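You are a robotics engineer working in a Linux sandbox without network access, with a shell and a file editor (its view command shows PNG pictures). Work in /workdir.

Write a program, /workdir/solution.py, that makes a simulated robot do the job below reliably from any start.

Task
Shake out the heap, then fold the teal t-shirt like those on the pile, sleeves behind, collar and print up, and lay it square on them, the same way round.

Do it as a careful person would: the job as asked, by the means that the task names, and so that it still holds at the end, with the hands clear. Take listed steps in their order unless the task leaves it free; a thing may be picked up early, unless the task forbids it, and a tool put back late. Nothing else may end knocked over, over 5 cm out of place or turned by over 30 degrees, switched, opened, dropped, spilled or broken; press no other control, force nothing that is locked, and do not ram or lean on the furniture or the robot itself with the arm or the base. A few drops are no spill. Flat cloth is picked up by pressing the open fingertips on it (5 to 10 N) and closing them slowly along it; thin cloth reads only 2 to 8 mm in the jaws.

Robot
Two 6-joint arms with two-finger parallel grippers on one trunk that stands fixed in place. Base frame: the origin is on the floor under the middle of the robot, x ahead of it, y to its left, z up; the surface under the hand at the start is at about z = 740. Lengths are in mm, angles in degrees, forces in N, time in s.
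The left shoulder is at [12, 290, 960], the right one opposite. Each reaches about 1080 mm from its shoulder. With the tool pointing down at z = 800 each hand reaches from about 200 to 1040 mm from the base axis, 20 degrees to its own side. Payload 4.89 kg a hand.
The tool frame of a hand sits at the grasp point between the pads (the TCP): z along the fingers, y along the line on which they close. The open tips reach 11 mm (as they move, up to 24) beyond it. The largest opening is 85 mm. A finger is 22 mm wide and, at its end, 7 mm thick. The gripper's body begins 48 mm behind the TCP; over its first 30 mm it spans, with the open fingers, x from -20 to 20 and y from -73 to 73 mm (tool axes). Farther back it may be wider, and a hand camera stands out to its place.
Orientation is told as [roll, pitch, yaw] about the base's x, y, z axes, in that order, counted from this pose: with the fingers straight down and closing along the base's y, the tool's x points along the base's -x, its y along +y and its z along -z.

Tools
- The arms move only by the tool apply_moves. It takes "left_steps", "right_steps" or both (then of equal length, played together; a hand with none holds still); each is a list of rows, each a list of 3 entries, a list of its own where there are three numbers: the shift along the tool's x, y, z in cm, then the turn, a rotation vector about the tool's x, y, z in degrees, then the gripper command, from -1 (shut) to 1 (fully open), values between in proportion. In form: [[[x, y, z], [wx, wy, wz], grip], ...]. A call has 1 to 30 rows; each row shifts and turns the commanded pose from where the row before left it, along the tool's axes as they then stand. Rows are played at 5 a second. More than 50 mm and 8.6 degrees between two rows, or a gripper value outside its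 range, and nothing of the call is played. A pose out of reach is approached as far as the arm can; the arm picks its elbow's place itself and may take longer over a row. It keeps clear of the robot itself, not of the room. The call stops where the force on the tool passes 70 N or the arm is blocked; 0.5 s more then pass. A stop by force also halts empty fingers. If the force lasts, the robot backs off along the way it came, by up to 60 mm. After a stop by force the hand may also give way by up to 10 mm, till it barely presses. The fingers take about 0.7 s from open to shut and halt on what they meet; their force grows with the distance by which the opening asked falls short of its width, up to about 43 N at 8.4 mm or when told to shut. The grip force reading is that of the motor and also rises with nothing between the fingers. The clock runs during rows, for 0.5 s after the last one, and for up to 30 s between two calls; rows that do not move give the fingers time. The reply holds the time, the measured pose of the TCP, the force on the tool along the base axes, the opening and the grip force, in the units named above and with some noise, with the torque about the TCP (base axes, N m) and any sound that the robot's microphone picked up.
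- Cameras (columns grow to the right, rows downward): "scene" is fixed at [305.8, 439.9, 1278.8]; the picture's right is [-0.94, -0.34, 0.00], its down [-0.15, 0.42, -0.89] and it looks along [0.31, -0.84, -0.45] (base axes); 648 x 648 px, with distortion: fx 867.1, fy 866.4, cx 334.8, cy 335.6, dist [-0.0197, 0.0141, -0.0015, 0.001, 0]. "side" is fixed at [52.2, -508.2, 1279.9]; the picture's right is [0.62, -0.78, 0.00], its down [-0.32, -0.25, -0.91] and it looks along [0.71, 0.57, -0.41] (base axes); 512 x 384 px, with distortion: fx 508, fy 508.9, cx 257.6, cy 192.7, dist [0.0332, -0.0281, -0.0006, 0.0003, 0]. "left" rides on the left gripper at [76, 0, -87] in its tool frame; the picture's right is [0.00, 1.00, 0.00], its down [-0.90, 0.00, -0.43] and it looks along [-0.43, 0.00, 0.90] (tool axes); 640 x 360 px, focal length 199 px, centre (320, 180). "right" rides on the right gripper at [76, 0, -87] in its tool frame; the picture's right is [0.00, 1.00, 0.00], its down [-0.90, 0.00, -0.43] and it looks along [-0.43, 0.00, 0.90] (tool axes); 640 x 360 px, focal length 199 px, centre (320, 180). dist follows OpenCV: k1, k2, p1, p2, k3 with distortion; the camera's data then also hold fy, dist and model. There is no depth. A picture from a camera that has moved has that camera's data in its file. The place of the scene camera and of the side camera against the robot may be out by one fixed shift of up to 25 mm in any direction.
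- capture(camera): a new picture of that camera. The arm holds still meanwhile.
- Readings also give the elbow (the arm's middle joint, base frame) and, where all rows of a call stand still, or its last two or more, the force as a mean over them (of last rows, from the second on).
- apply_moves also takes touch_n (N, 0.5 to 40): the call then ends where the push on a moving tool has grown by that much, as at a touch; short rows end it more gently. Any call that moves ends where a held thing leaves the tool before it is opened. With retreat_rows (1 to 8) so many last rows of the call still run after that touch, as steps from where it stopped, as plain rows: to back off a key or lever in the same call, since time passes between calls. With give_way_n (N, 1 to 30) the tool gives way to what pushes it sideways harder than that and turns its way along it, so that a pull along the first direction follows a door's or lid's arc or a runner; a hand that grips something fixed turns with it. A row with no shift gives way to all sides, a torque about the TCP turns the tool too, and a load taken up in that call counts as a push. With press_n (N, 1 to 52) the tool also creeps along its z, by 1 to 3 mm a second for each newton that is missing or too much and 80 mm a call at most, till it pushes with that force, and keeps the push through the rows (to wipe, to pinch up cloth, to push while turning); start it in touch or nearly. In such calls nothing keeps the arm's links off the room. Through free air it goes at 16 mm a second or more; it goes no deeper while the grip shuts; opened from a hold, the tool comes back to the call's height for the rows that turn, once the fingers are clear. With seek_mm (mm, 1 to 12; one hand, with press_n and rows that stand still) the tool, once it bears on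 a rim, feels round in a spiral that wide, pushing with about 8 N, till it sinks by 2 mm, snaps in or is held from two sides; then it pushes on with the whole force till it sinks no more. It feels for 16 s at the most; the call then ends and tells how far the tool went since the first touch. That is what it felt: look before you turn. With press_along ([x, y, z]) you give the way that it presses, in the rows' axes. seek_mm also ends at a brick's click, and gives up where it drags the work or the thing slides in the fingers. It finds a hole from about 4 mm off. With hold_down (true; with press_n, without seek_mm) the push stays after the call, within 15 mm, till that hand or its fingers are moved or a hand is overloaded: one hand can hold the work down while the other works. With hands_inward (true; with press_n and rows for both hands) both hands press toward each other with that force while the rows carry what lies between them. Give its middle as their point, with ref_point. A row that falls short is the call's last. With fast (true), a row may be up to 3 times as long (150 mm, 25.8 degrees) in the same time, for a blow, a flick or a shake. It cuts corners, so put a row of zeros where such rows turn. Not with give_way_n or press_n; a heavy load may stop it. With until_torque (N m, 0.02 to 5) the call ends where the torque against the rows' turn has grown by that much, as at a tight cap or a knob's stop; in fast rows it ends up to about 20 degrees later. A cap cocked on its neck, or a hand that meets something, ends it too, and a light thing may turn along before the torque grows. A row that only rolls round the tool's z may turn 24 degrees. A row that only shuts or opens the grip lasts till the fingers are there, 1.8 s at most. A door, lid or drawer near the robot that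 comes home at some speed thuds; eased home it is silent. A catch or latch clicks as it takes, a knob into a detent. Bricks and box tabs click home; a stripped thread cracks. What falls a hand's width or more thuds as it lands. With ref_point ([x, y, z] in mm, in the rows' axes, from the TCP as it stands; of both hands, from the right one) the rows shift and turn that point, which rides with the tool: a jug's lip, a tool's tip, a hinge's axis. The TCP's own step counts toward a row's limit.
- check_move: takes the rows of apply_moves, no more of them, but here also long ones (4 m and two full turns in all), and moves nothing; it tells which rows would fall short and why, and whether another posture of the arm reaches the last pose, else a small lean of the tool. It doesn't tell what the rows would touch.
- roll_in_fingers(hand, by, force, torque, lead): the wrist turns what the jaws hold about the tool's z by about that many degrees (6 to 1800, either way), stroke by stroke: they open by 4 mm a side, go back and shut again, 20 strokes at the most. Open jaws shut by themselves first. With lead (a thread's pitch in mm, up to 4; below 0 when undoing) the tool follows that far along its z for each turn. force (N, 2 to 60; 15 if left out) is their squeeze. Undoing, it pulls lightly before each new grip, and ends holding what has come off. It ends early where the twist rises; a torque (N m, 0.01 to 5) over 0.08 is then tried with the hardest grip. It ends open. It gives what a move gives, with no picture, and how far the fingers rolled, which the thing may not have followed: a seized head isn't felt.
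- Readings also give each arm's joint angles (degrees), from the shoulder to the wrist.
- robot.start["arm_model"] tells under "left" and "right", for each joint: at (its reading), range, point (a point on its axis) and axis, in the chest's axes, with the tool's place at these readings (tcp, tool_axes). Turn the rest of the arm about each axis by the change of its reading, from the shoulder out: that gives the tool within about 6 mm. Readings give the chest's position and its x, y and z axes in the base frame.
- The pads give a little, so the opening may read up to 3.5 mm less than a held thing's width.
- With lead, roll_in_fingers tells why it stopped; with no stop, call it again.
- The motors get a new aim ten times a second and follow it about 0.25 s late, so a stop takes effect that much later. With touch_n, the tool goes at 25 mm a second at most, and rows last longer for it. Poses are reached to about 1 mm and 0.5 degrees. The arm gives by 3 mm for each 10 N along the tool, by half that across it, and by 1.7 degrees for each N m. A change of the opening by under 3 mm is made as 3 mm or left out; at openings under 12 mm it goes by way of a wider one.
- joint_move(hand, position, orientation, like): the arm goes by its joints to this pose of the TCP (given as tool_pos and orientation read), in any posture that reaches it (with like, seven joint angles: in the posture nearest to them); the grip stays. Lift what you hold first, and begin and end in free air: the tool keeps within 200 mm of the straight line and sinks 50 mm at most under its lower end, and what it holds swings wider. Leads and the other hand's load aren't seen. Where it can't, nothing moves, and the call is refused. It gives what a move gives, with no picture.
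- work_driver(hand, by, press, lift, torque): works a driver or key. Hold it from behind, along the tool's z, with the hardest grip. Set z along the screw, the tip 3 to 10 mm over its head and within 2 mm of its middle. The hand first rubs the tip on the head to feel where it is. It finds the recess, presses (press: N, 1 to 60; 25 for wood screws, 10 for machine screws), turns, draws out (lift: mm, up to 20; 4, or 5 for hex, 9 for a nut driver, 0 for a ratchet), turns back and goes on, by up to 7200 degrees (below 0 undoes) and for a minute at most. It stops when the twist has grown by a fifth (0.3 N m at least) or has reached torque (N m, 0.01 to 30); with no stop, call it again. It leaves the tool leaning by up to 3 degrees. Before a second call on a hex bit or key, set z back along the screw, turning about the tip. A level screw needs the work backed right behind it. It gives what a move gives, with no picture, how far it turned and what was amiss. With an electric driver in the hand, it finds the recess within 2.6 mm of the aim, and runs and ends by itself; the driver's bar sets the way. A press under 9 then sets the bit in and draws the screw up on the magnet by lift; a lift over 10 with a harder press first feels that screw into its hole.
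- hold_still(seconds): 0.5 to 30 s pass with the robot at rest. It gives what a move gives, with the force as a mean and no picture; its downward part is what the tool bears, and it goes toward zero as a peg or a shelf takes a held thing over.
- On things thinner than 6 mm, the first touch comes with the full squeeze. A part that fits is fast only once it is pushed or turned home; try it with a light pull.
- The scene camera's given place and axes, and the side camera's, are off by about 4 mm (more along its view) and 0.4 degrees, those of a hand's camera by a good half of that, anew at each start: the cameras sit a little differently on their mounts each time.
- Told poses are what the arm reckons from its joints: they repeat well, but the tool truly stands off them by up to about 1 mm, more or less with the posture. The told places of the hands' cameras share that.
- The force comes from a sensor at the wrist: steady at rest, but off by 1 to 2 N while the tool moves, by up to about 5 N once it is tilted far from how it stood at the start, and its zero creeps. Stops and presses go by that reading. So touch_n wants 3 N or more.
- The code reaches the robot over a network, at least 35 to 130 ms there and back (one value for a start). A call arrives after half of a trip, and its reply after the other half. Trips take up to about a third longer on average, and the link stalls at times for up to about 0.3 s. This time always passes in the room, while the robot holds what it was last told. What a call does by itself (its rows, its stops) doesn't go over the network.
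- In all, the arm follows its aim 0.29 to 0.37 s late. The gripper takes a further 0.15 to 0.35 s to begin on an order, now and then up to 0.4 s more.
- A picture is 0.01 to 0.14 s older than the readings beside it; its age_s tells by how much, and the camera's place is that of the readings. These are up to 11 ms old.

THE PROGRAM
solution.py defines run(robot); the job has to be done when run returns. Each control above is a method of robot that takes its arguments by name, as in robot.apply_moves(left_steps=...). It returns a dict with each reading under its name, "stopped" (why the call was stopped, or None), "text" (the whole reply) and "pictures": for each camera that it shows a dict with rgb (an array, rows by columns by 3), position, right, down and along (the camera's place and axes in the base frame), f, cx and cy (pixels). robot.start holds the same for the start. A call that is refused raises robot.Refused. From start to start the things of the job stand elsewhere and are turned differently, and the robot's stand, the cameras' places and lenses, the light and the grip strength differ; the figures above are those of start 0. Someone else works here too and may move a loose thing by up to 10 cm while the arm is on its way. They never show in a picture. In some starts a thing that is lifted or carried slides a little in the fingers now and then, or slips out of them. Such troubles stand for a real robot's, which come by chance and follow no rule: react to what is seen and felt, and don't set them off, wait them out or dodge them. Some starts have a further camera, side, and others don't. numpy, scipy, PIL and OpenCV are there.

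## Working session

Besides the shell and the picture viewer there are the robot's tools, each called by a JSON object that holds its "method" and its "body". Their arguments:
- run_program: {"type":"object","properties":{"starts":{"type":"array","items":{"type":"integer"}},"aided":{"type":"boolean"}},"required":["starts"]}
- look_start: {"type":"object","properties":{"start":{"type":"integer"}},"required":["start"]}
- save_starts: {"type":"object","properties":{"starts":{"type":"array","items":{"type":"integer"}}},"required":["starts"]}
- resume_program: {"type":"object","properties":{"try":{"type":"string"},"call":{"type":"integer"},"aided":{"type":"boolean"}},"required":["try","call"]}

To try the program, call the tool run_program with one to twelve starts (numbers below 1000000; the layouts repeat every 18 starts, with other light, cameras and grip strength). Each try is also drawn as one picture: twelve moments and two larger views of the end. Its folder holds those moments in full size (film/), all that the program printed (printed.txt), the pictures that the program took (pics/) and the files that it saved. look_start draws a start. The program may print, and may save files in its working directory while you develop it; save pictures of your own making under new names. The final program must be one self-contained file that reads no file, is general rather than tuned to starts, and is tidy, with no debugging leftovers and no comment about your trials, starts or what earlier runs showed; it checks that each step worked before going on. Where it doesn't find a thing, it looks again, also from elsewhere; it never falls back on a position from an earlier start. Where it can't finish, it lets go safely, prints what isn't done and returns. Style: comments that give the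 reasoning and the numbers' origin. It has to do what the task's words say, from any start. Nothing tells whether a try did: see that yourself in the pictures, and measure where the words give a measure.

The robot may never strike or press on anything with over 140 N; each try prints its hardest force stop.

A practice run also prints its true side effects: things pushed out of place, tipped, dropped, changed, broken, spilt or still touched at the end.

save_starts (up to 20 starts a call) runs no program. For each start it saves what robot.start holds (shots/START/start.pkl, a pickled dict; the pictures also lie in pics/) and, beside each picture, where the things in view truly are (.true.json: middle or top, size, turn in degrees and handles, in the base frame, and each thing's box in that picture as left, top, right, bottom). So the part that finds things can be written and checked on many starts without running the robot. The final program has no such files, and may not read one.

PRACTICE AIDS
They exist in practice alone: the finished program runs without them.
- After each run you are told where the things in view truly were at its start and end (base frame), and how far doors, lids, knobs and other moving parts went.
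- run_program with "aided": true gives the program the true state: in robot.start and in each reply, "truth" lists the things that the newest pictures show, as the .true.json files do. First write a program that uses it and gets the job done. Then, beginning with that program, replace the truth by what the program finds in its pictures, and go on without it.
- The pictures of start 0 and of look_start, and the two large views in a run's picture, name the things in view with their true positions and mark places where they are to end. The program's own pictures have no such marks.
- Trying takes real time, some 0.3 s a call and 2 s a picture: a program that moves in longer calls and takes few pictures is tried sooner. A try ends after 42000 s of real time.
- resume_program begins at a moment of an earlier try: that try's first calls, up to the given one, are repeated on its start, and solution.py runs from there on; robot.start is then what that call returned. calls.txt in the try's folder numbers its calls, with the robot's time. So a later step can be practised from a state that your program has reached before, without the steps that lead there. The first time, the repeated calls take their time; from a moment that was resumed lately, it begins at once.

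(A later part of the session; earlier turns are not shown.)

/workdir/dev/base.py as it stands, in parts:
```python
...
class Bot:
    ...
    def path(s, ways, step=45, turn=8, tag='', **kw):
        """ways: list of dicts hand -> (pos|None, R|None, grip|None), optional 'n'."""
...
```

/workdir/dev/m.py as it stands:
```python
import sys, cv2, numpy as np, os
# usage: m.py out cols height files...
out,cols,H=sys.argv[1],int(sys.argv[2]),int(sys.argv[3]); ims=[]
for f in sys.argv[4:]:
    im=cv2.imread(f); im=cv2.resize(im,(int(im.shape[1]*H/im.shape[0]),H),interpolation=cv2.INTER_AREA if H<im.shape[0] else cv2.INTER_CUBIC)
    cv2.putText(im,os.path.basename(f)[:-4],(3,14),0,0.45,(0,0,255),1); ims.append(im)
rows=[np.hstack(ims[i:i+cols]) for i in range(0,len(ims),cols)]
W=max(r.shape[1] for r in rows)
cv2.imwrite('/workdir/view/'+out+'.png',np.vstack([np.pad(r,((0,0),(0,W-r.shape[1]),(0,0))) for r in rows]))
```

```bash
cd /workdir; ls -la --time-style=full-iso runs/003_*/printed.txt runs/003_*/solution.py; ls runs/003_start0/pics runs/003_start13/pics | grep png | tr '\n' ' '; head -12 runs/003_start0/printed.txt; sed -n 12,18p runs/003_start0/printed.txt; cd runs; python3 ../dev/m.py a 3 360 $(ls 003_start0/pics/*right.png | tail -3) $(ls 003_start12/pics/*right.png | tail -1) $(ls 003_start13/pics/*right.png | tail -1) $(ls 003_start14/pics/*right.png | tail -1) 003_start0/pics/002_left.png 003_start13/pics/002_left.png 003_start14/pics/002_left.png
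```

```text
-rw-r--r-- 1 agent agent 3387 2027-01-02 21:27:27.205563469 +0000 runs/003_start0/printed.txt
-rw-r--r-- 1 agent agent 5245 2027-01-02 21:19:10.747650672 +0000 runs/003_start0/solution.py
-rw-r--r-- 1 agent agent 3490 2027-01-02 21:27:06.901562613 +0000 runs/003_start12/printed.txt
-rw-r--r-- 1 agent agent 5245 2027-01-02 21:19:13.113532824 +0000 runs/003_start12/solution.py
-rw-r--r-- 1 agent agent 3118 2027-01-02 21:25:33.409558669 +0000 runs/003_start13/printed.txt
-rw-r--r-- 1 agent agent 5245 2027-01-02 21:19:16.091455824 +0000 runs/003_start13/solution.py
-rw-r--r-- 1 agent agent 3115 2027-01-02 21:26:32.385561157 +0000 runs/003_start14/printed.txt
-rw-r--r-- 1 agent agent 5245 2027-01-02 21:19:15.176279609 +0000 runs/003_start14/solution.py
000_left.png 000_right.png 000_scene.png 000_side.png 002_left.png 009_right.png 010_scene.png 011_side.png 012_left.png 014_right.png 017_right.png 018_left.png 019_scene.png 020_side.png 000_left.png 000_right.png 000_scene.png 000_side.png 002_left.png 007_right.png 008_scene.png 009_side.png 010_left.png 012_right.png 015_right.png 016_left.png 017_scene.png 018_side.png dir 108.60496547380231
[   1.9] t=2.5  stop=None pics=[]
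      left [609.5, -12.5, 900.9] [0.2, -0.1, -71.5] [0.0, -0.3, 0.3] 49.6 0.0
      right [499.9, -450.1, 1150.0] [0.1, 0.1, 0.0] [0.1, 0.0, -0.3] 85.1 0.1
[   2.5] capture left [('teal t-shirt', [[684.0, -138.0, 741.0], [620.0, -110.0, 741.0], [603.0, 9.0, 741.0], [662.0, -54.0, 741.0]], [651.0, -69.0, 816.0], 0.17, [637.0, -92.0, 775.0])]
[  16.4] t=3.9  stop=None pics=[]
      left [610.5, -11.5, 771.2] [0.0, 0.1, -71.4] [0.3, -0.6, 0.4] 49.9 0.1
      right [500.1, -449.7, 1149.8] [0.0, 0.1, 0.0] [-0.1, 0.1, 0.2] 85.1 0.1
[  58.9] t=5.3  stop=stopped in row 1 (left hand): the force on the tool changed by as much as was asked; the commanded pose now lies on the row's line, as far along as the tool got pics=[]
      left [610.5, -11.6, 765.6] [-0.1, 0.0, -71.4] [0.1, 0.1, 2.2] 49.9 0.1
      right [499.9, -449.7, 1149.9] [0.0, 0.1, 0.0] [-0.2, 0.2, -0.2] 85.1 0.1
[ 134.0] t=7.6  stop=None pics=[]
[ 134.0] t=7.6  stop=None pics=[]
      left [609.6, -11.6, 768.5] [0.0, -0.3, -71.5] [-0.5, -1.2, 6.0] 4.5 42.8
      right [499.8, -449.7, 1149.9] [0.0, 0.1, 0.0] [-0.3, 0.2, 0.1] 85.1 0.0
[ 250.1] t=11.8  stop=None pics=[]
      left [621.1, 97.3, 1478.4] [1.3, -69.7, -21.2] [0.4, -1.2, -0.7] 4.5 42.9
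      right [560.4, -329.6, 1149.7] [89.7, 0.1, 0.3] [-2.3, 1.4, 2.2] 85.1 0.0
[ 253.2] capture right [('teal t-shirt', [[649.0, 54.0, 980.0], [676.0, 187.0, 1153.0], [634.0, 93.0, 1444.0], [676.0, 45.0, 1061.0]], [603.0, 44.0, 1325.0], 0.09, [657.0, 87.0, 1248.0])]
```

View /workdir/view/a.png

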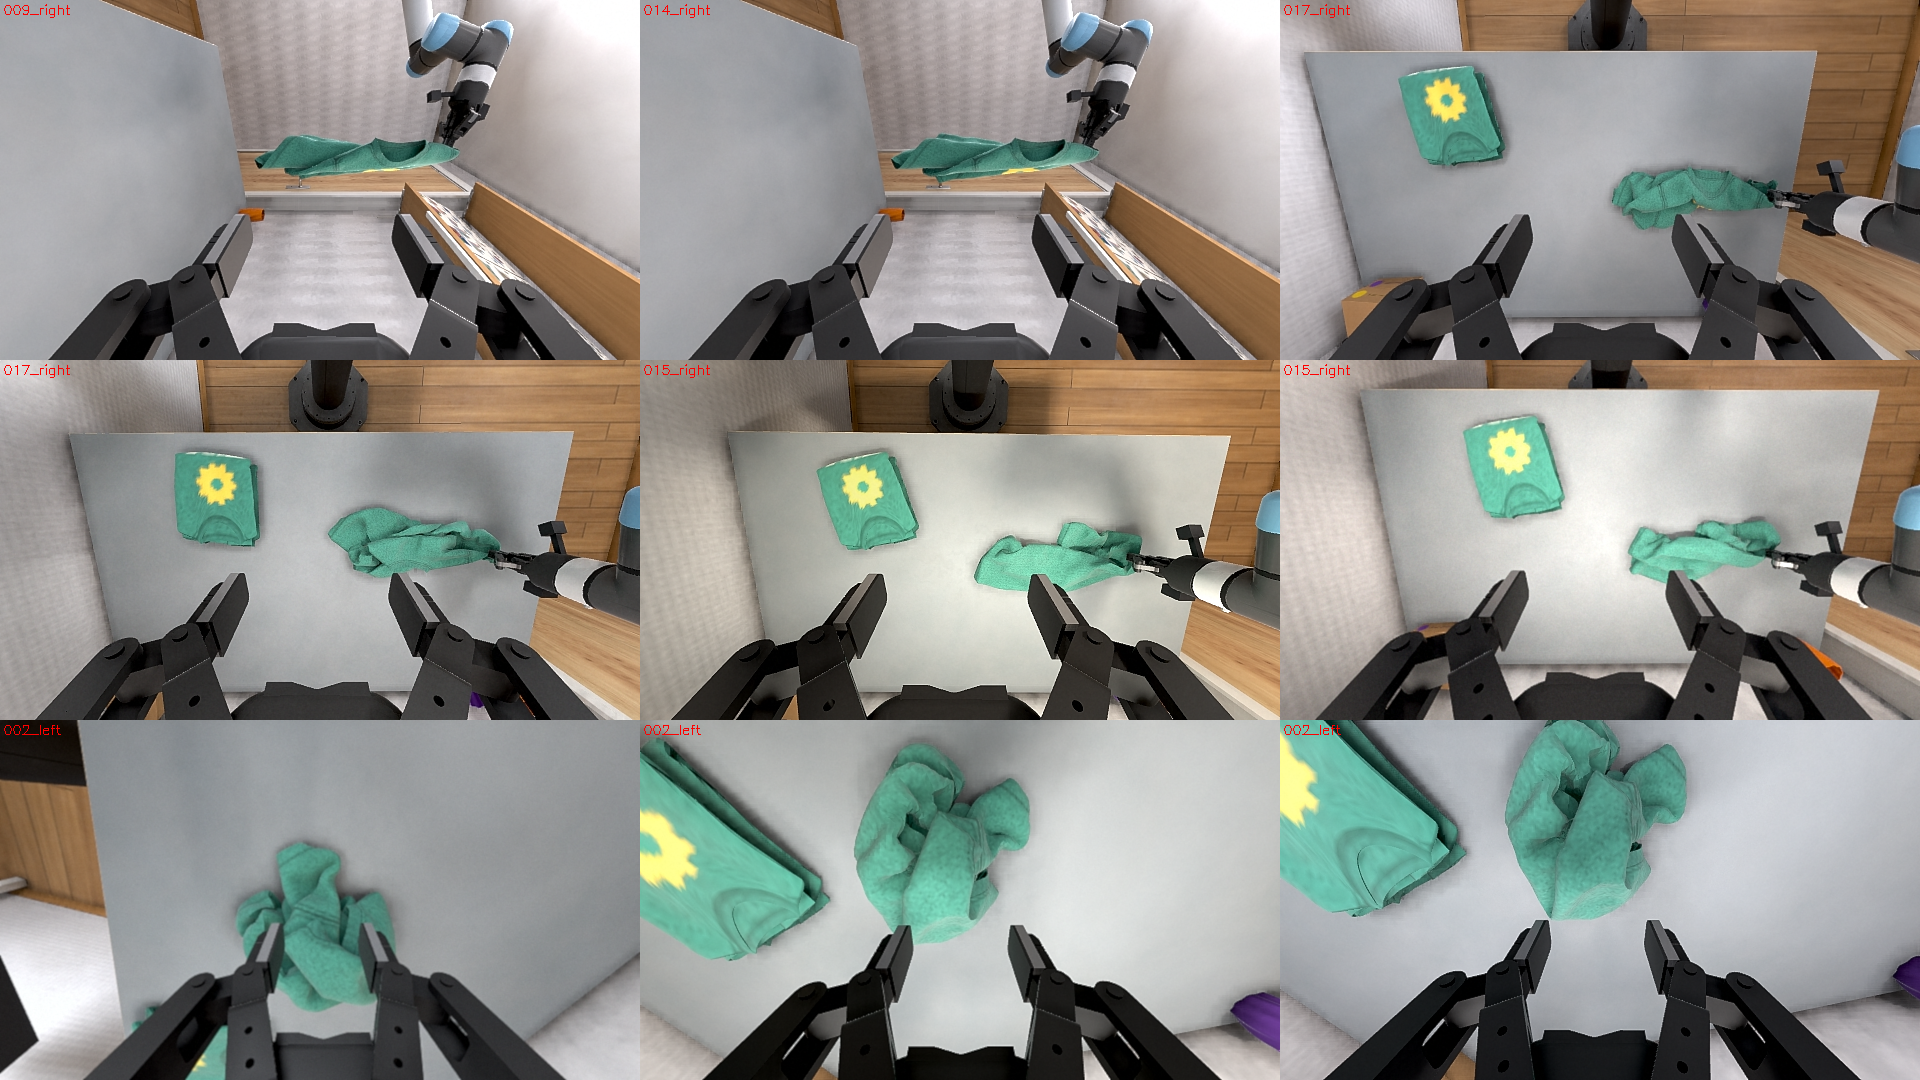

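```bash
cd /workdir; cat > dev/z.py <<'E'
import cv2, numpy as np
def crop(f,box,s,rot=None):
    im=cv2.imread(f)[box[1]:box[3],box[0]:box[2]]
    im=cv2.resize(im,None,fx=s,fy=s,interpolation=cv2.INTER_CUBIC)
    return cv2.rotate(im,rot) if rot is not None else im
def save(ims,name):
    H=max(i.shape[0] for i in ims)
    cv2.imwrite(f'/workdir/view/{name}.png',np.hstack([np.pad(i,((0,H-i.shape[0]),(0,0),(0,0))) for i in ims]))
if __name__=='__main__':
    save([crop('runs/003_start0/pics/009_right.png',(240,110,480,200),3,cv2.ROTATE_90_COUNTERCLOCKWISE),
      crop('runs/003_start0/pics/019_scene.png',(0,400,330,648),1.5),crop('runs/003_start0/pics/020_side.png',(60,160,330,330),2),crop('runs/003_start0/pics/019_scene.png',(300,300,560,480),2.5)],'a')
E
python3 dev/z.py
```

```text
(no output)
```

View /workdir/view/a.png

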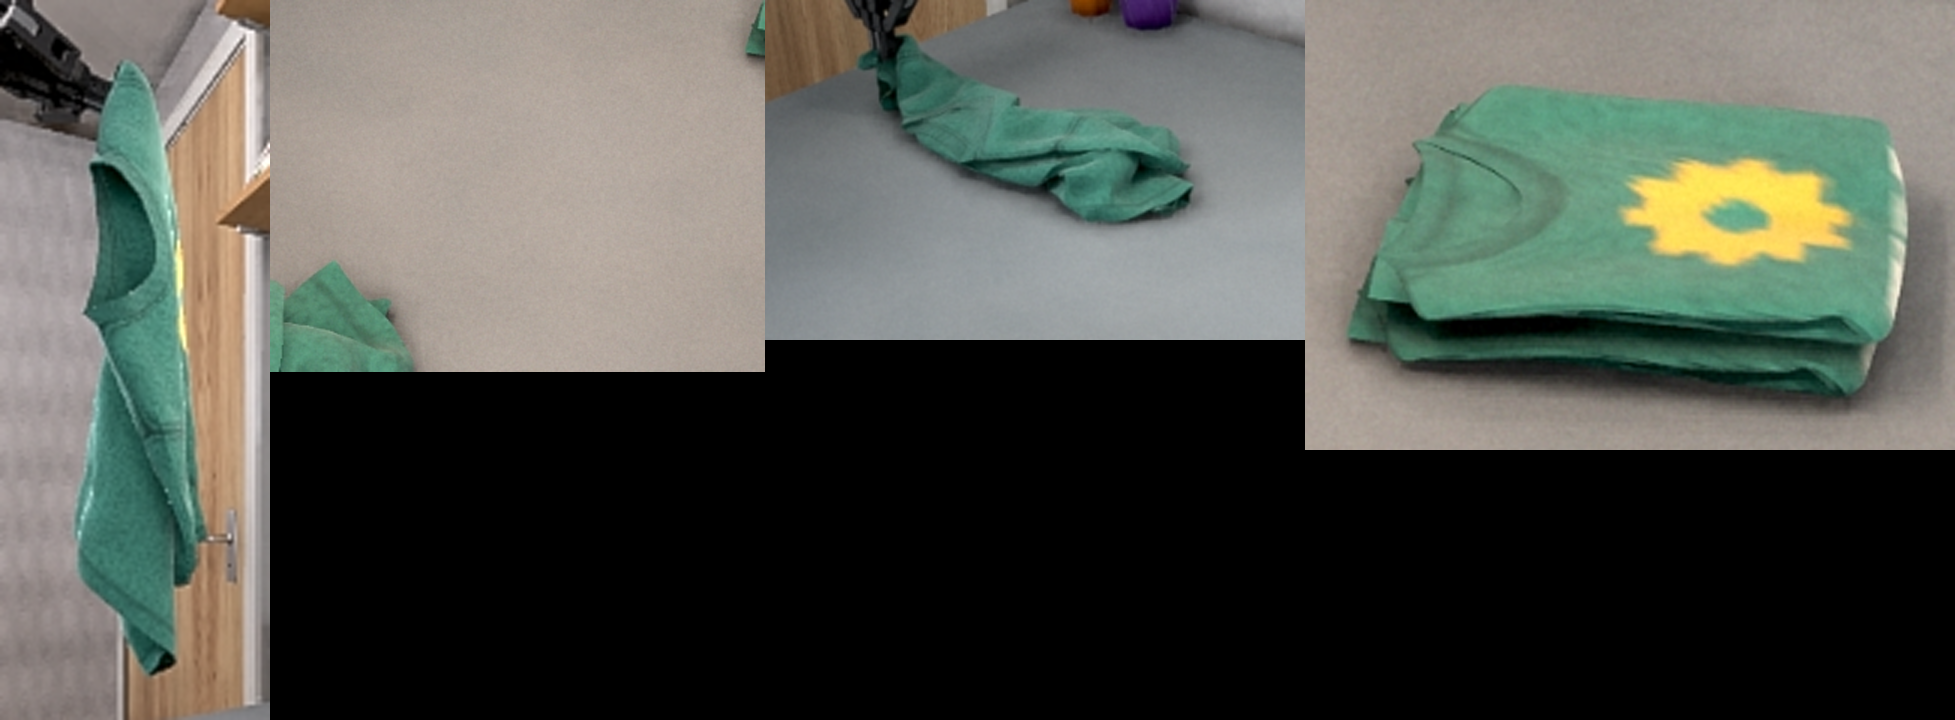

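```bash
cd /workdir; cat > dev/see.py <<'E'
import time, pickle
import numpy as np, cv2
from scipy import ndimage
from scipy.spatial.transform import Rotation

TABLE_Z = 740.0
CELL = 2.0
X_FAR, Y_LEFT = 1300.0, 900.0
GRID_X, GRID_Y = np.meshgrid(np.arange(X_FAR, 100, -CELL), np.arange(Y_LEFT, -1000, -CELL), indexing='ij')
GRID = np.stack([GRID_X, GRID_Y], -1)
OWN_FINGERS = np.array([(0, 360), (0, 345), (115, 272), (165, 260), (225, 205), (262, 205), (262, 262), (250, 314),
                        (390, 314), (380, 262), (380, 205), (418, 205), (478, 260), (528, 272), (640, 345), (640, 360)], np.int32)

def unit(deg):
    return np.array([np.cos(np.radians(deg)), np.sin(np.radians(deg))])

def heading(v):
    return float(np.degrees(np.arctan2(v[1], v[0])))

def wrap(deg, period=360.0):
    return (deg + period / 2) % period - period / 2

def to_cell(xy):
    xy = np.asarray(xy, float)
    return np.stack([(Y_LEFT - xy[..., 1]) / CELL, (X_FAR - xy[..., 0]) / CELL], -1)

def from_cell(cr):
    cr = np.asarray(cr, float)
    return np.stack([X_FAR - cr[..., 1] * CELL, Y_LEFT - cr[..., 0] * CELL], -1)

def disc(radius):
    n = 2 * int(round(radius / CELL)) + 1
    return cv2.getStructuringElement(cv2.MORPH_ELLIPSE, (n, n))

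def grow(mask, mm):
    if mm >= 0:
        return cv2.distanceTransform((~mask).astype(np.uint8), cv2.DIST_L2, 5) * CELL <= mm
    return cv2.distanceTransform(mask.astype(np.uint8), cv2.DIST_L2, 5) * CELL > -mm

def project(pic, points):
    d = points - pic['position']
    depth = np.maximum(d @ pic['along'], 1e-3)
    return pic['cx'] + pic['f'] * (d @ pic['right']) / depth, pic['cy'] + pic['f'] * (d @ pic['down']) / depth

def balanced(pic):
    rgb = pic['rgb'].astype(np.float32) + 1
    level = rgb.mean(-1)
    grey = (np.ptp(rgb, axis=-1) < 0.3 * level) & (level > 60) & (level < 245)
    grey[210:] = False
    cast = np.median(rgb[grey] / level[grey][:, None], axis=0) if grey.sum() > 500 else np.ones(3)
    return (rgb / cast).astype(np.float32)

class View:
    def __init__(self, pics, z=TABLE_Z + 4):
        points = np.dstack([GRID, np.full(GRID_X.shape, z)])
        self.rgb = np.zeros(points.shape, np.float32)
        best = np.full(GRID_X.shape, np.inf)
        for pic in pics:
            u, v = (a.astype(np.float32) for a in project(pic, points))
            clear = np.ones(pic['rgb'].shape[:2], np.uint8)
            cv2.fillPoly(clear, [OWN_FINGERS], 0)
            clear[[0, -1]] = clear[:, [0, -1]] = 0
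            away = np.linalg.norm(points - pic['position'], axis=-1)
            take = (cv2.remap(clear, u, v, cv2.INTER_NEAREST) > 0) & (away < best)
            self.rgb[take] = cv2.remap(balanced(pic), u, v, cv2.INTER_LINEAR)[take]
            best[take] = away[take]
        self.seen = np.isfinite(best)
        r, g, b = np.moveaxis(cv2.GaussianBlur(self.rgb, (0, 0), 0.7) + 1, -1, 0)
        self.teal = self.seen & ((g - r) / (g + r) > 0.15) & (g > 0.98 * b) & (g > 22)
        self.yellow = self.seen & ((g - b) / (g + b) > 0.22) & (r > 0.85 * g) & (r < 1.3 * g) & grow(self.teal, 25)
        self.grey = self.seen & (np.ptp([r, g, b], axis=0) < 0.2 * g) & (g > 45)
        cloth = cv2.morphologyEx((self.teal | self.yellow).astype(np.uint8), cv2.MORPH_OPEN, disc(2))
        self.cloth = ndimage.binary_fill_holes(cloth)

    def pieces(self, least=4000.0):
        labels, n = ndimage.label(self.cloth)
        sizes = np.bincount(labels.ravel())[1:] * CELL ** 2
        return [labels == i + 1 for i in np.argsort(-sizes) if sizes[i] > least]
E
cat > dev/util.py <<'E'
import json, pickle, glob, os, numpy as np, cv2
def load(f):
    p = json.load(open(f[:-4] + '.json')); p = {k: (np.array(v) if isinstance(v, list) else v) for k, v in p.items()}
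    p['rgb'] = cv2.imread(f)[..., ::-1].copy(); return p
def tile(ims, cols, name):
    H = max(i.shape[0] for i in ims); W = max(i.shape[1] for i in ims)
    ims = [np.pad(i, ((0, H - i.shape[0] + 2), (0, W - i.shape[1] + 2), (0, 0))) for i in ims]
    ims += [ims[0] * 0] * (-len(ims) % cols)
    cv2.imwrite(f'/workdir/view/{name}.png', np.vstack([np.hstack(ims[i:i + cols]) for i in range(0, len(ims), cols)])[..., ::-1])
def outline(im, m, col):
    cs, _ = cv2.findContours(m.astype(np.uint8), cv2.RETR_LIST, cv2.CHAIN_APPROX_NONE); cv2.drawContours(im, cs, -1, col, 1)
def label(im, t): cv2.putText(im, str(t), (3, 14), 0, 0.5, (255, 0, 0), 1, cv2.LINE_AA); return im
E
cat > dev/t1.py <<'E'
import sys; sys.path.insert(0,'dev')
from see import *; from util import *
ims=[]
for f in ['runs/002_start0/pics/003_right.png','runs/003_start0/pics/017_right.png','runs/003_start12/pics/017_right.png','runs/003_start13/pics/015_right.png']:
    t=time.time(); v=View([load(f)]); print(time.time()-t)
    im=v.rgb.clip(0,255).astype(np.uint8); outline(im,v.cloth,(255,0,0)); outline(im,v.yellow,(0,0,255)); im[v.grey]=im[v.grey]*[0.8,0.8,1]; ims.append(im)
tile(ims,2,'a')
E
python3 dev/t1.py
```

```text
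0.18971657752990723
0.10752058029174805
0.10878801345825195
0.10092735290527344
```

View /workdir/view/a.png

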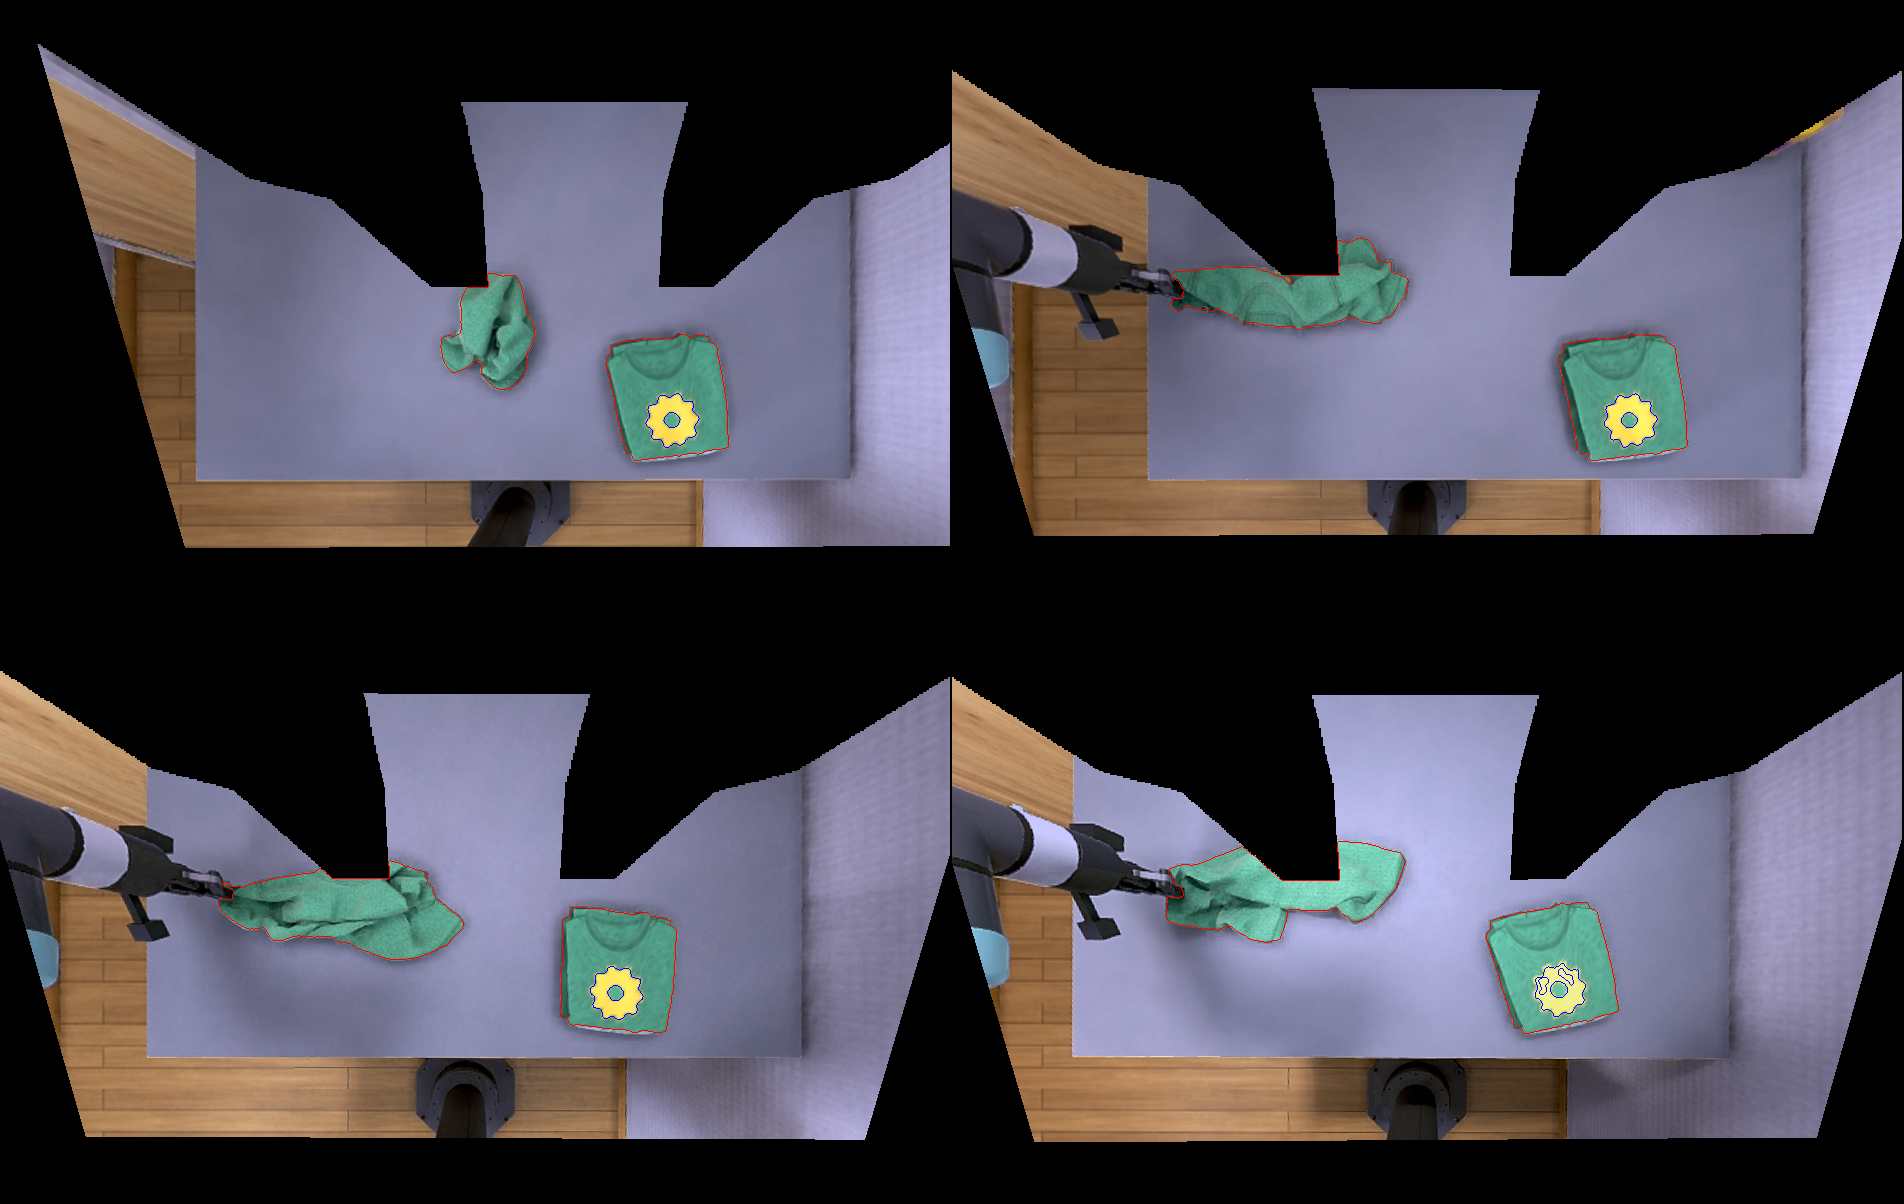

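```bash
cd /workdir; cat > dev/arms.py <<'E'

HANDS = ('left', 'right')
SIDE = {'left': 1.0, 'right': -1.0}
DOWN = np.diag([-1.0, 1.0, -1.0])
TIP = 24.0
SHUT, OPEN = 0.0, 85.0

class Trouble(Exception):
    pass

def upright(yaw=0.0, pitch=0.0, roll=0.0):
    return Rotation.from_euler('xyz', [roll, pitch, yaw], degrees=True).as_matrix() @ DOWN

def turned(axis, deg):
    return Rotation.from_rotvec(np.asarray(axis, float) * deg, degrees=True).as_matrix()

def tipped(toward, deg):
    """Turns a hand so that its fingers point deg degrees from straight down toward a heading."""
    return turned([*unit(toward - 90), 0], deg)

def at(xy, z):
    return np.array([xy[0], xy[1], z], float)

def tip_shortfall(opening):
    return max(0.0, 56.0 - np.sqrt(57.15 ** 2 - (opening / 2 - 4.9) ** 2))

class Arms:
    def __init__(self, robot):
        self.robot = robot
        self.state = dict(robot.start)
        chest = np.array(self.state['chest position'])
        self.base = {h: chest + self.state['arm_model'][h]['point'][0] for h in HANDS}
        self.aim = {h: self.axes(h) for h in HANDS}
        self.width = {h: OPEN if self.state[h + '_opening'] > 70 else SHUT if self.state[h + '_finger_force'] > 10 else self.state[h + '_opening'] for h in HANDS}

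    def axes(self, hand):
        roll, pitch, yaw = self.state[hand + '_orientation']
        return upright(yaw, pitch, roll)

    def tip(self, hand):
        return np.array(self.state[hand + '_tool_pos']) + TIP * self.axes(hand)[:, 2]

    def yaw(self, hand):
        return heading(self.aim[hand][:, 1]) - 90 if hand == 'right' and False else wrap(heading(self.aim[hand][:, 1]) - 90 + 30 * SIDE[hand]) - 30 * SIDE[hand]

    def stretch(self, hand, tip, axes):
        wrist = tip - (TIP + 242) * axes[:, 2] - self.base[hand]
        plane = heading(wrist) + SIDE[hand] * np.degrees(np.arcsin(min(1.0, 134 / np.hypot(*wrist[:2]))))
        link = np.cross(axes[:, 2], [*unit(plane + 90), 0])
        end = wrist - 100 * link / np.linalg.norm(link)
        return np.hypot(end[:2] @ unit(plane), end[2])

    def within_reach(self, hand, tip, axes):
        outward = heading(tip - self.base[hand]) + 10 * SIDE[hand]
        for lean in np.arange(0, 56, 1.0):
            leaning = tipped(outward, lean) @ axes
            if self.stretch(hand, tip, leaning) < 800:
                break
        return leaning

    def poses(self, hand, start, goal, n):
        turn = Rotation.from_matrix(start[1].T @ goal[1]).as_rotvec()
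        spin = (start[1] @ turn)[2]
        yaw = wrap(heading(start[1][:, 1]) - 90 + 30 * SIDE[hand])
        if abs(yaw + np.degrees(spin)) > 180:
            turn = turn * (1 - 2 * np.pi / np.linalg.norm(turn))
        out = []
        for f in np.arange(n + 1) / n:
            tip = start[0] + f * (goal[0] - start[0])
            axes = self.within_reach(hand, tip, start[1] @ Rotation.from_rotvec(f * turn).as_matrix())
            out.append((tip - TIP * axes[:, 2], axes, start[2] + f * (goal[2] - start[2])))
        return out

    @staticmethod
    def rows(poses):
        return [[(a[1].T @ (b[0] - a[0]) / 10).tolist(), Rotation.from_matrix(a[1].T @ b[1]).as_rotvec(degrees=True).tolist(),
                 float(np.clip(b[2] / 42.5 - 1, -1, 1))] for a, b in zip(poses, poses[1:])]

    def move(self, *legs, step=45.0, **options):
        hands = [h for h in HANDS if any(h in leg for leg in legs)]
        now = {h: (self.tip(h), self.aim[h], self.width[h]) for h in hands}
        poses = {h: [(np.array(self.state[h + '_tool_pos']), self.axes(h), self.width[h])] for h in hands}
        for leg in legs:
            goal = {h: tuple(old if new is None else new for old, new in zip(now[h], (*leg.get(h, ()), None, None, None))) for h in hands}
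            longest = leg.get('step', step)
            n = max(leg.get('rows', 1), *(int(np.ceil(np.linalg.norm(goal[h][0] - now[h][0]) / longest)) for h in hands))
            while True:
                part = {h: self.poses(h, now[h], goal[h], n) for h in hands}
                shift, turn = np.max([np.linalg.norm(r[:2], axis=1) for h in hands for r in self.rows(part[h])], axis=0)
                if shift * 10 <= longest + 1 and turn <= (7.5 if options else 20):
                    break
                n += 1
            for h in hands:
                poses[h] += part[h][1:]
            now = goal
        for h in hands:
            self.aim[h], self.width[h] = now[h][1:]
        rows = {h: self.rows(poses[h]) for h in hands}
        for i in range(0, len(rows[hands[0]]), 30):
            call = {h + '_steps': rows[h][i:i + 30] for h in hands}
            shift, turn = np.max([np.linalg.norm(r[:2], axis=1) for part in call.values() for r in part], axis=0)
            if shift > 4.99 or turn > 8.55:
                call['fast'] = True
            self.state.update(self.robot.apply_moves(**call, **options))
            LOG(self, options)
            if self.state['stopped'] and 'touch_n' not in options:
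                raise Trouble(self.state['stopped'])

    def picture(self, hand):
        reply = self.robot.capture(camera=hand)
        self.state.update(reply)
        LOGP(self, hand, reply)
        return reply['pictures'][hand]

    def holds(self, hand):
        return self.width[hand] == SHUT and self.state[hand + '_opening'] > 1.2

    def easy_yaw(self, hand, closing):
        """The yaw at which the fingers close along a heading, with the camera on the hand's own side."""
        return wrap(closing - 90 + 45 * SIDE[hand], 180) - 45 * SIDE[hand]

    def pinch(self, spots, opening=45.0, floor=TABLE_Z, thick=5.0, over=90.0, force=7.0):
        """spots: hand -> (xy, closing heading)"""
        low = floor + thick - tip_shortfall(opening)
        self.move({h: (at(xy, floor + over), upright(self.easy_yaw(h, closing)), opening) for h, (xy, closing) in spots.items()},
                  {'step': 40, **{h: (at(xy, low + 12),) for h, (xy, _) in spots.items()}},
                  {h: (at(xy, low),) for h, (xy, _) in spots.items()}, step=90)
        self.move({'rows': 2, **{h: () for h in spots}}, {h: (None, None, SHUT) for h in spots}, press_n=force)
E
cat > dev/log.py <<'E'

T0 = time.time(); TRUTH = {}
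def LOG(a, options):
    s = a.state
    print(f"  [{time.time()-T0:5.0f}] t={s['t']} {options or ''} {s['stopped'] or ''}", *[f"| {h[0]} {np.round(a.tip(h)).astype(int).tolist()} {np.round(s[h+'_orientation']).astype(int).tolist()} F{s[h+'_wrist_force']} o{s[h+'_opening']}" for h in HANDS], file=LOGF, flush=True)
    extra = [l for l in s['text'].split('\n') if not l.startswith(('t:', 'left', 'right', 'chest', 'stopped'))]
    if extra: print('     TEXT', extra, file=LOGF, flush=True)
def LOGP(a, hand, reply):
    for t in reply.get('truth') or []:
        if t['name'] == 'teal t-shirt':
            TRUTH.update(t); print(f"  pic {hand} t={reply['t']}", [np.round(t[k]).astype(int).tolist() for k in ('own_corners', 'neck')], t['lies_open'], t['top_z'], file=LOGF, flush=True)
LOGF = open('log.txt', 'w')
def say(*a): print(*a, file=LOGF, flush=True)
NSHOT = [0]
def show(view, name, marks=(), polys=()):
    im = view.rgb.clip(0, 255).astype(np.uint8)
    for p in marks: cv2.circle(im, tuple(np.round(to_cell(p[:2])).astype(int).tolist()), 3, (255, 0, 0), 1)
    for p in polys: cv2.polylines(im, [np.round(to_cell(p)).astype(np.int32)], True, (255, 0, 255), 1)
    NSHOT[0] += 1
    cv2.imwrite(f'v{NSHOT[0]:02d}_{name}.png', im[..., ::-1])
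E
cat > dev/e3.py <<'E'

def table_edges(view):
    top = cv2.morphologyEx((view.grey | grow(view.cloth, 20)).astype(np.uint8), cv2.MORPH_OPEN, disc(10)) > 0
    seed = to_cell(GRID[view.cloth].mean(0)).astype(int)
    near = [GRID_X[seed[1] + np.argmin(top[seed[1]:, c]), c] for c in range(seed[0] - 200, seed[0], 4)]
    near = np.median(near)
    rows = range(int(to_cell([near + 200, 0])[1]), int(to_cell([near + 30, 0])[1]), 2)
    left = [GRID_Y[r, seed[0] - np.argmin(top[r, seed[0]::-1])] for r in rows]
    return near, np.median(left)

def look(a, hand, xy, z=1200):
    a.move({hand: (at(np.asarray(xy) - [15, 0], z), upright(), OPEN)}, step=100)
    return View([a.picture(hand)])

def shirt_in(view, pile):
    view.cloth &= ~pile
    return view.pieces()[0]

def shake(a, hands, kind):
    p = {h: a.tip(h) for h in hands}
    d = np.array({0: [0, 0, -100], 1: [110, 0, 0], 2: [80, 0, -70]}[kind], float)
    legs = [{h: (p[h] + f * d,) for h in hands} for f in (1, 0, 1, 0)]
    a.move(*legs, {'rows': 2}, step=140)

def run(robot):
    a = Arms(robot)
    T = [t for t in robot.start['truth'] if t['name'] == 'teal t-shirt'][0]
    c = np.array(T['centre'][:2]); oc = np.array(T['own_corners'])[:, :2]
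    var = int(c[0] + c[1]) % 6; say('variant', var)
    a.move({'left': (at([560, 220], 1200), upright(0, -5)), 'right': (at([560, -220], 1200), upright(0, 15))}, step=100)
    v = View([a.picture('left'), a.picture('right')]); show(v, 'survey')
    near, left = table_edges(v)
    pile = grow(max(v.pieces(), key=lambda m: (m & v.yellow).sum()), 15)
    cy = max(GRID_Y[pile].max() + 280, 0); say('table', near, left, 'cy', cy)
    v = look(a, 'left', c, 1020); show(v, 'heap')
    d = (oc[2] - c) / np.linalg.norm(oc[2] - c)
    a.pinch({'left': (oc[2] - 18 * d, heading(d) + 90)}, opening=55, thick=8, over=150)
    # strip
    x = near + 220
    a.move({'left': (at(a.tip('left'), 950),)}, {'left': (at([x, cy - 130], 1270), upright(-30)), 'right': (at([450, -330], 1150), upright())}, step=70)
    shake(a, ['left'], 0)
    a.move({'left': (at([x, cy - 120], 1220),)}, {'left': (at([x, cy + 340], 790), upright(0))}, {'left': (at([x, cy + 400], 765),)}, step=55)
    v = look(a, 'right', [x, cy - 20], 1130); m = shirt_in(v, pile)
    pts = GRID[m]; held = a.tip('left')[:2]; r = np.linalg.norm(pts - held, axis=1)
    end = pts[r > r.max() - 30].mean(0); say('strip length', r.max()); show(v, 'strip', [end])
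    a.pinch({'right': (end, heading(end - held) + 90)}, opening=55, thick=8)
    # diagonal
    span = np.linalg.norm(end - held) + 5
    def pair(x, z, span, yl=None, yr=None):
        return {'left': (at([x, cy + span / 2], z), yl), 'right': (at([x, cy - span / 2], z), yr)}
    a.move({h: (a.tip(h) + [0, 0, 100],) for h in HANDS}, pair(near + 400, 1080, span, upright(), upright()), step=70)
    a.picture('left'); a.picture('right')
    shake(a, HANDS, var % 3)
    a.move(pair(near + 400, 1030, span), pair(near + 130, 780, span), pair(near + 80, 765, span), step=55)
    grips = {h: a.tip(h)[:2] for h in HANDS}
    a.move({'right': (None, None, 50.0)})
    a.move({'right': (a.tip('right') + [0, 0, 100],)}, {'right': (at([near + 230, cy - 40], 1170), upright(), OPEN)}, step=100)
    v = View([a.picture('right')]); m = shirt_in(v, pile)
    pts = GRID[m]; r = pts[:, 0]
    end = pts[r > r.max() - 25].mean(0); say('apex', r.max() - grips['left'][0], grips['left'][1] - end[1], 'span', span); show(v, 'diag', [end])
    a.pinch({'right': (end, heading(end - grips['left']) + (90 if var < 3 else 0))}, opening=45, thick=6)
    # sleeves
    span = min(np.linalg.norm(end - grips['left']), 385); say('span', np.linalg.norm(end - grips['left']))
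    yr = upright(a.yaw('right') + wrap(-90 - heading(end - grips['left'])))
    a.move({h: (a.tip(h) + [0, 0, 100],) for h in HANDS}, pair(near + 440, 1170, span, upright(), yr), step=70)
    a.picture('left'); a.picture('right')
    shake(a, HANDS, var % 3)
    a.move(pair(near + 470, 1100, span), pair(near + 150, 780, span), pair(near + 90, 755, span), step=55 if var % 2 else 100)
    a.move({h: (None, None, 50.0) for h in HANDS})
    a.move({h: (a.tip(h) + [-20, SIDE[h] * 20, 100],) for h in HANDS},
           {h: (at([near + 250, cy + SIDE[h] * 130], 1200), upright(), OPEN) for h in HANDS}, step=100)
    v = View([a.picture('left'), a.picture('right')]); show(v, 'flat', TRUTH['own_corners'] + [TRUTH['neck']])
    a.picture('scene')
    print('done')
E
cat dev/see.py dev/arms.py dev/log.py dev/e3.py > solution.py
cat > dev/fake.py <<'E'
"""Kinematic stand-in: checks row limits and code paths, no cloth."""
import pickle, numpy as np, json, sys, os
from scipy.spatial.transform import Rotation as Rot
DOWN = np.diag([-1.0, 1.0, -1.0])
class Fake:
    class Refused(Exception): pass
    def __init__(s, n):
        s.start = pickle.load(open(f'/workdir/shots/{n}/start.pkl', 'rb'))
        s.start['truth'] = json.load(open(f'/workdir/shots/{n}/pics/000_right.true.json'))['things']
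        s.s = dict(s.start); s.n = 0
    def apply_moves(s, left_steps=None, right_steps=None, fast=False, **kw):
        if fast: assert 'press_n' not in kw
        if left_steps and right_steps: assert len(left_steps) == len(right_steps)
        for h, rows in (('left', left_steps), ('right', right_steps)):
            if not rows: continue
            assert 1 <= len(rows) <= 30
            p = np.array(s.s[h + '_tool_pos']); R = Rot.from_euler('xyz', s.s[h + '_orientation'], degrees=True).as_matrix() @ DOWN
            for a, w, g in rows:
                k = 3 if fast else 1
                assert np.linalg.norm(a) <= 5 * k and np.linalg.norm(w) <= 8.6 * k and -1 <= g <= 1, (a, w, g)
                p = p + R @ np.array(a) * 10; R = R @ Rot.from_rotvec(w, degrees=True).as_matrix()
            s.s[h + '_tool_pos'] = p.tolist(); s.s[h + '_orientation'] = Rot.from_matrix(R @ DOWN).as_euler('xyz', degrees=True).tolist()
            s.s[h + '_opening'] = round(max(4.0, (g + 1) * 42.5), 1); n = len(rows)
        s.s['t'] = round(s.s['t'] + 0.2 * n + 0.6, 1); s.s['pictures'] = {}
        return dict(s.s)
    def capture(s, camera): return dict(s.s, pictures={camera: s.start['pictures'][camera]})
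    def hold_still(s, seconds): s.s['t'] += seconds; return dict(s.s)
if __name__ == '__main__':
    os.makedirs('/tmp/fake', exist_ok=True); os.chdir('/tmp/fake')
    g = {}; exec(open('/workdir/solution.py').read(), g); g['run'](Fake(int(sys.argv[1])))
    print(open('log.txt').read())
E
python3 dev/fake.py 12 | grep -v pic
```

```text
done
variant 2
  [    0] t=1.0   | l [560, 220, 1200] [0, -5, 0] F[0.0, 0.0, 0.0] o85.0 | r [560, -220, 1200] [0, 15, 0] F[0.0, 0.0, 0.0] o85.0
table 388.0 604.0 cy 76.0
  [    0] t=2.4   | l [586, -35, 1020] [0, 0, 0] F[0.0, 0.0, 0.0] o85.0 | r [560, -220, 1200] [0, 15, 0] F[0.0, 0.0, 0.0] o85.0
  [    0] t=5.2   | l [621, 50, 744] [0, 0, -103] F[0.0, 0.0, 0.0] o55.0 | r [560, -220, 1200] [0, 15, 0] F[0.0, 0.0, 0.0] o85.0
  [    0] t=6.4 {'press_n': 7.0}  | l [621, 50, 744] [0, 0, -103] F[0.0, 0.0, 0.0] o4.0 | r [560, -220, 1200] [0, 15, 0] F[0.0, 0.0, 0.0] o85.0
  [    0] t=8.6   | l [608, -54, 1270] [0, -9, -30] F[0.0, 0.0, 0.0] o4.0 | r [450, -330, 1150] [0, 0, 0] F[0.0, 0.0, 0.0] o85.0
  [    0] t=10.4   | l [608, -54, 1270] [0, -9, -30] F[0.0, 0.0, 0.0] o4.0 | r [450, -330, 1150] [0, 0, 0] F[0.0, 0.0, 0.0] o85.0
  [    0] t=14.0   | l [608, 476, 765] [0, 0, 0] F[0.0, 0.0, 0.0] o4.0 | r [450, -330, 1150] [0, 0, 0] F[0.0, 0.0, 0.0] o85.0
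  [    0] t=15.6   | l [608, 476, 765] [0, 0, 0] F[0.0, 0.0, 0.0] o4.0 | r [593, 56, 1130] [0, 0, 0] F[0.0, 0.0, 0.0] o85.0
strip length 602.0830507496453
  [    1] t=17.8   | l [608, 476, 765] [0, 0, 0] F[0.0, 0.0, 0.0] o4.0 | r [645, -105, 744] [0, 0, 94] F[0.0, 0.0, 0.0] o55.0
  [    1] t=19.0 {'press_n': 7.0}  | l [608, 476, 765] [0, 0, 0] F[0.0, 0.0, 0.0] o4.0 | r [645, -105, 744] [0, 0, 94] F[0.0, 0.0, 0.0] o4.0
  [    1] t=21.0   | l [788, 370, 1080] [0, 0, 0] F[0.0, 0.0, 0.0] o4.0 | r [788, -218, 1080] [0, 0, 0] F[0.0, 0.0, 0.0] o4.0
  [    1] t=22.8   | l [788, 370, 1080] [0, 0, 0] F[0.0, 0.0, 0.0] o4.0 | r [788, -218, 1080] [0, 0, 0] F[0.0, 0.0, 0.0] o4.0
  [    1] t=25.2   | l [468, 370, 765] [0, 0, 0] F[0.0, 0.0, 0.0] o4.0 | r [468, -218, 765] [0, 0, 0] F[0.0, 0.0, 0.0] o4.0
  [    1] t=26.0   | l [468, 370, 765] [0, 0, 0] F[0.0, 0.0, 0.0] o4.0 | r [468, -218, 765] [0, 0, 0] F[0.0, 0.0, 0.0] o50.0
  [    1] t=27.8   | l [468, 370, 765] [0, 0, 0] F[0.0, 0.0, 0.0] o4.0 | r [618, 36, 1170] [0, 0, 0] F[0.0, 0.0, 0.0] o85.0
apex 250.0 410.00565445390805 span 587.34575150349
  [    1] t=30.2   | l [468, 370, 765] [0, 0, 0] F[0.0, 0.0, 0.0] o4.0 | r [704, -40, 744] [0, 0, 120] F[0.0, 0.0, 0.0] o45.0
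  [    1] t=31.4 {'press_n': 7.0}  | l [468, 370, 765] [0, 0, 0] F[0.0, 0.0, 0.0] o4.0 | r [704, -40, 744] [0, 0, 120] F[0.0, 0.0, 0.0] o4.0
span 473.0392016563124
  [    1] t=33.8   | l [828, 268, 1170] [0, -5, 0] F[0.0, 0.0, 0.0] o4.0 | r [828, -117, 1170] [-12, -2, 90] F[0.0, 0.0, 0.0] o4.0
  [    1] t=35.6   | l [828, 268, 1170] [0, -5, 0] F[0.0, 0.0, 0.0] o4.0 | r [828, -117, 1170] [-12, -2, 90] F[0.0, 0.0, 0.0] o4.0
  [    1] t=37.6   | l [478, 268, 755] [0, 0, 0] F[0.0, 0.0, 0.0] o4.0 | r [478, -116, 755] [0, 0, 90] F[0.0, 0.0, 0.0] o4.0
  [    1] t=38.4   | l [478, 268, 755] [0, 0, 0] F[0.0, 0.0, 0.0] o50.0 | r [478, -116, 755] [0, 0, 90] F[0.0, 0.0, 0.0] o50.0
  [    1] t=40.4   | l [638, 206, 1200] [0, 0, 0] F[0.0, 0.0, 0.0] o85.0 | r [638, -54, 1200] [0, 0, 0] F[0.0, 0.0, 0.0] o85.0
```

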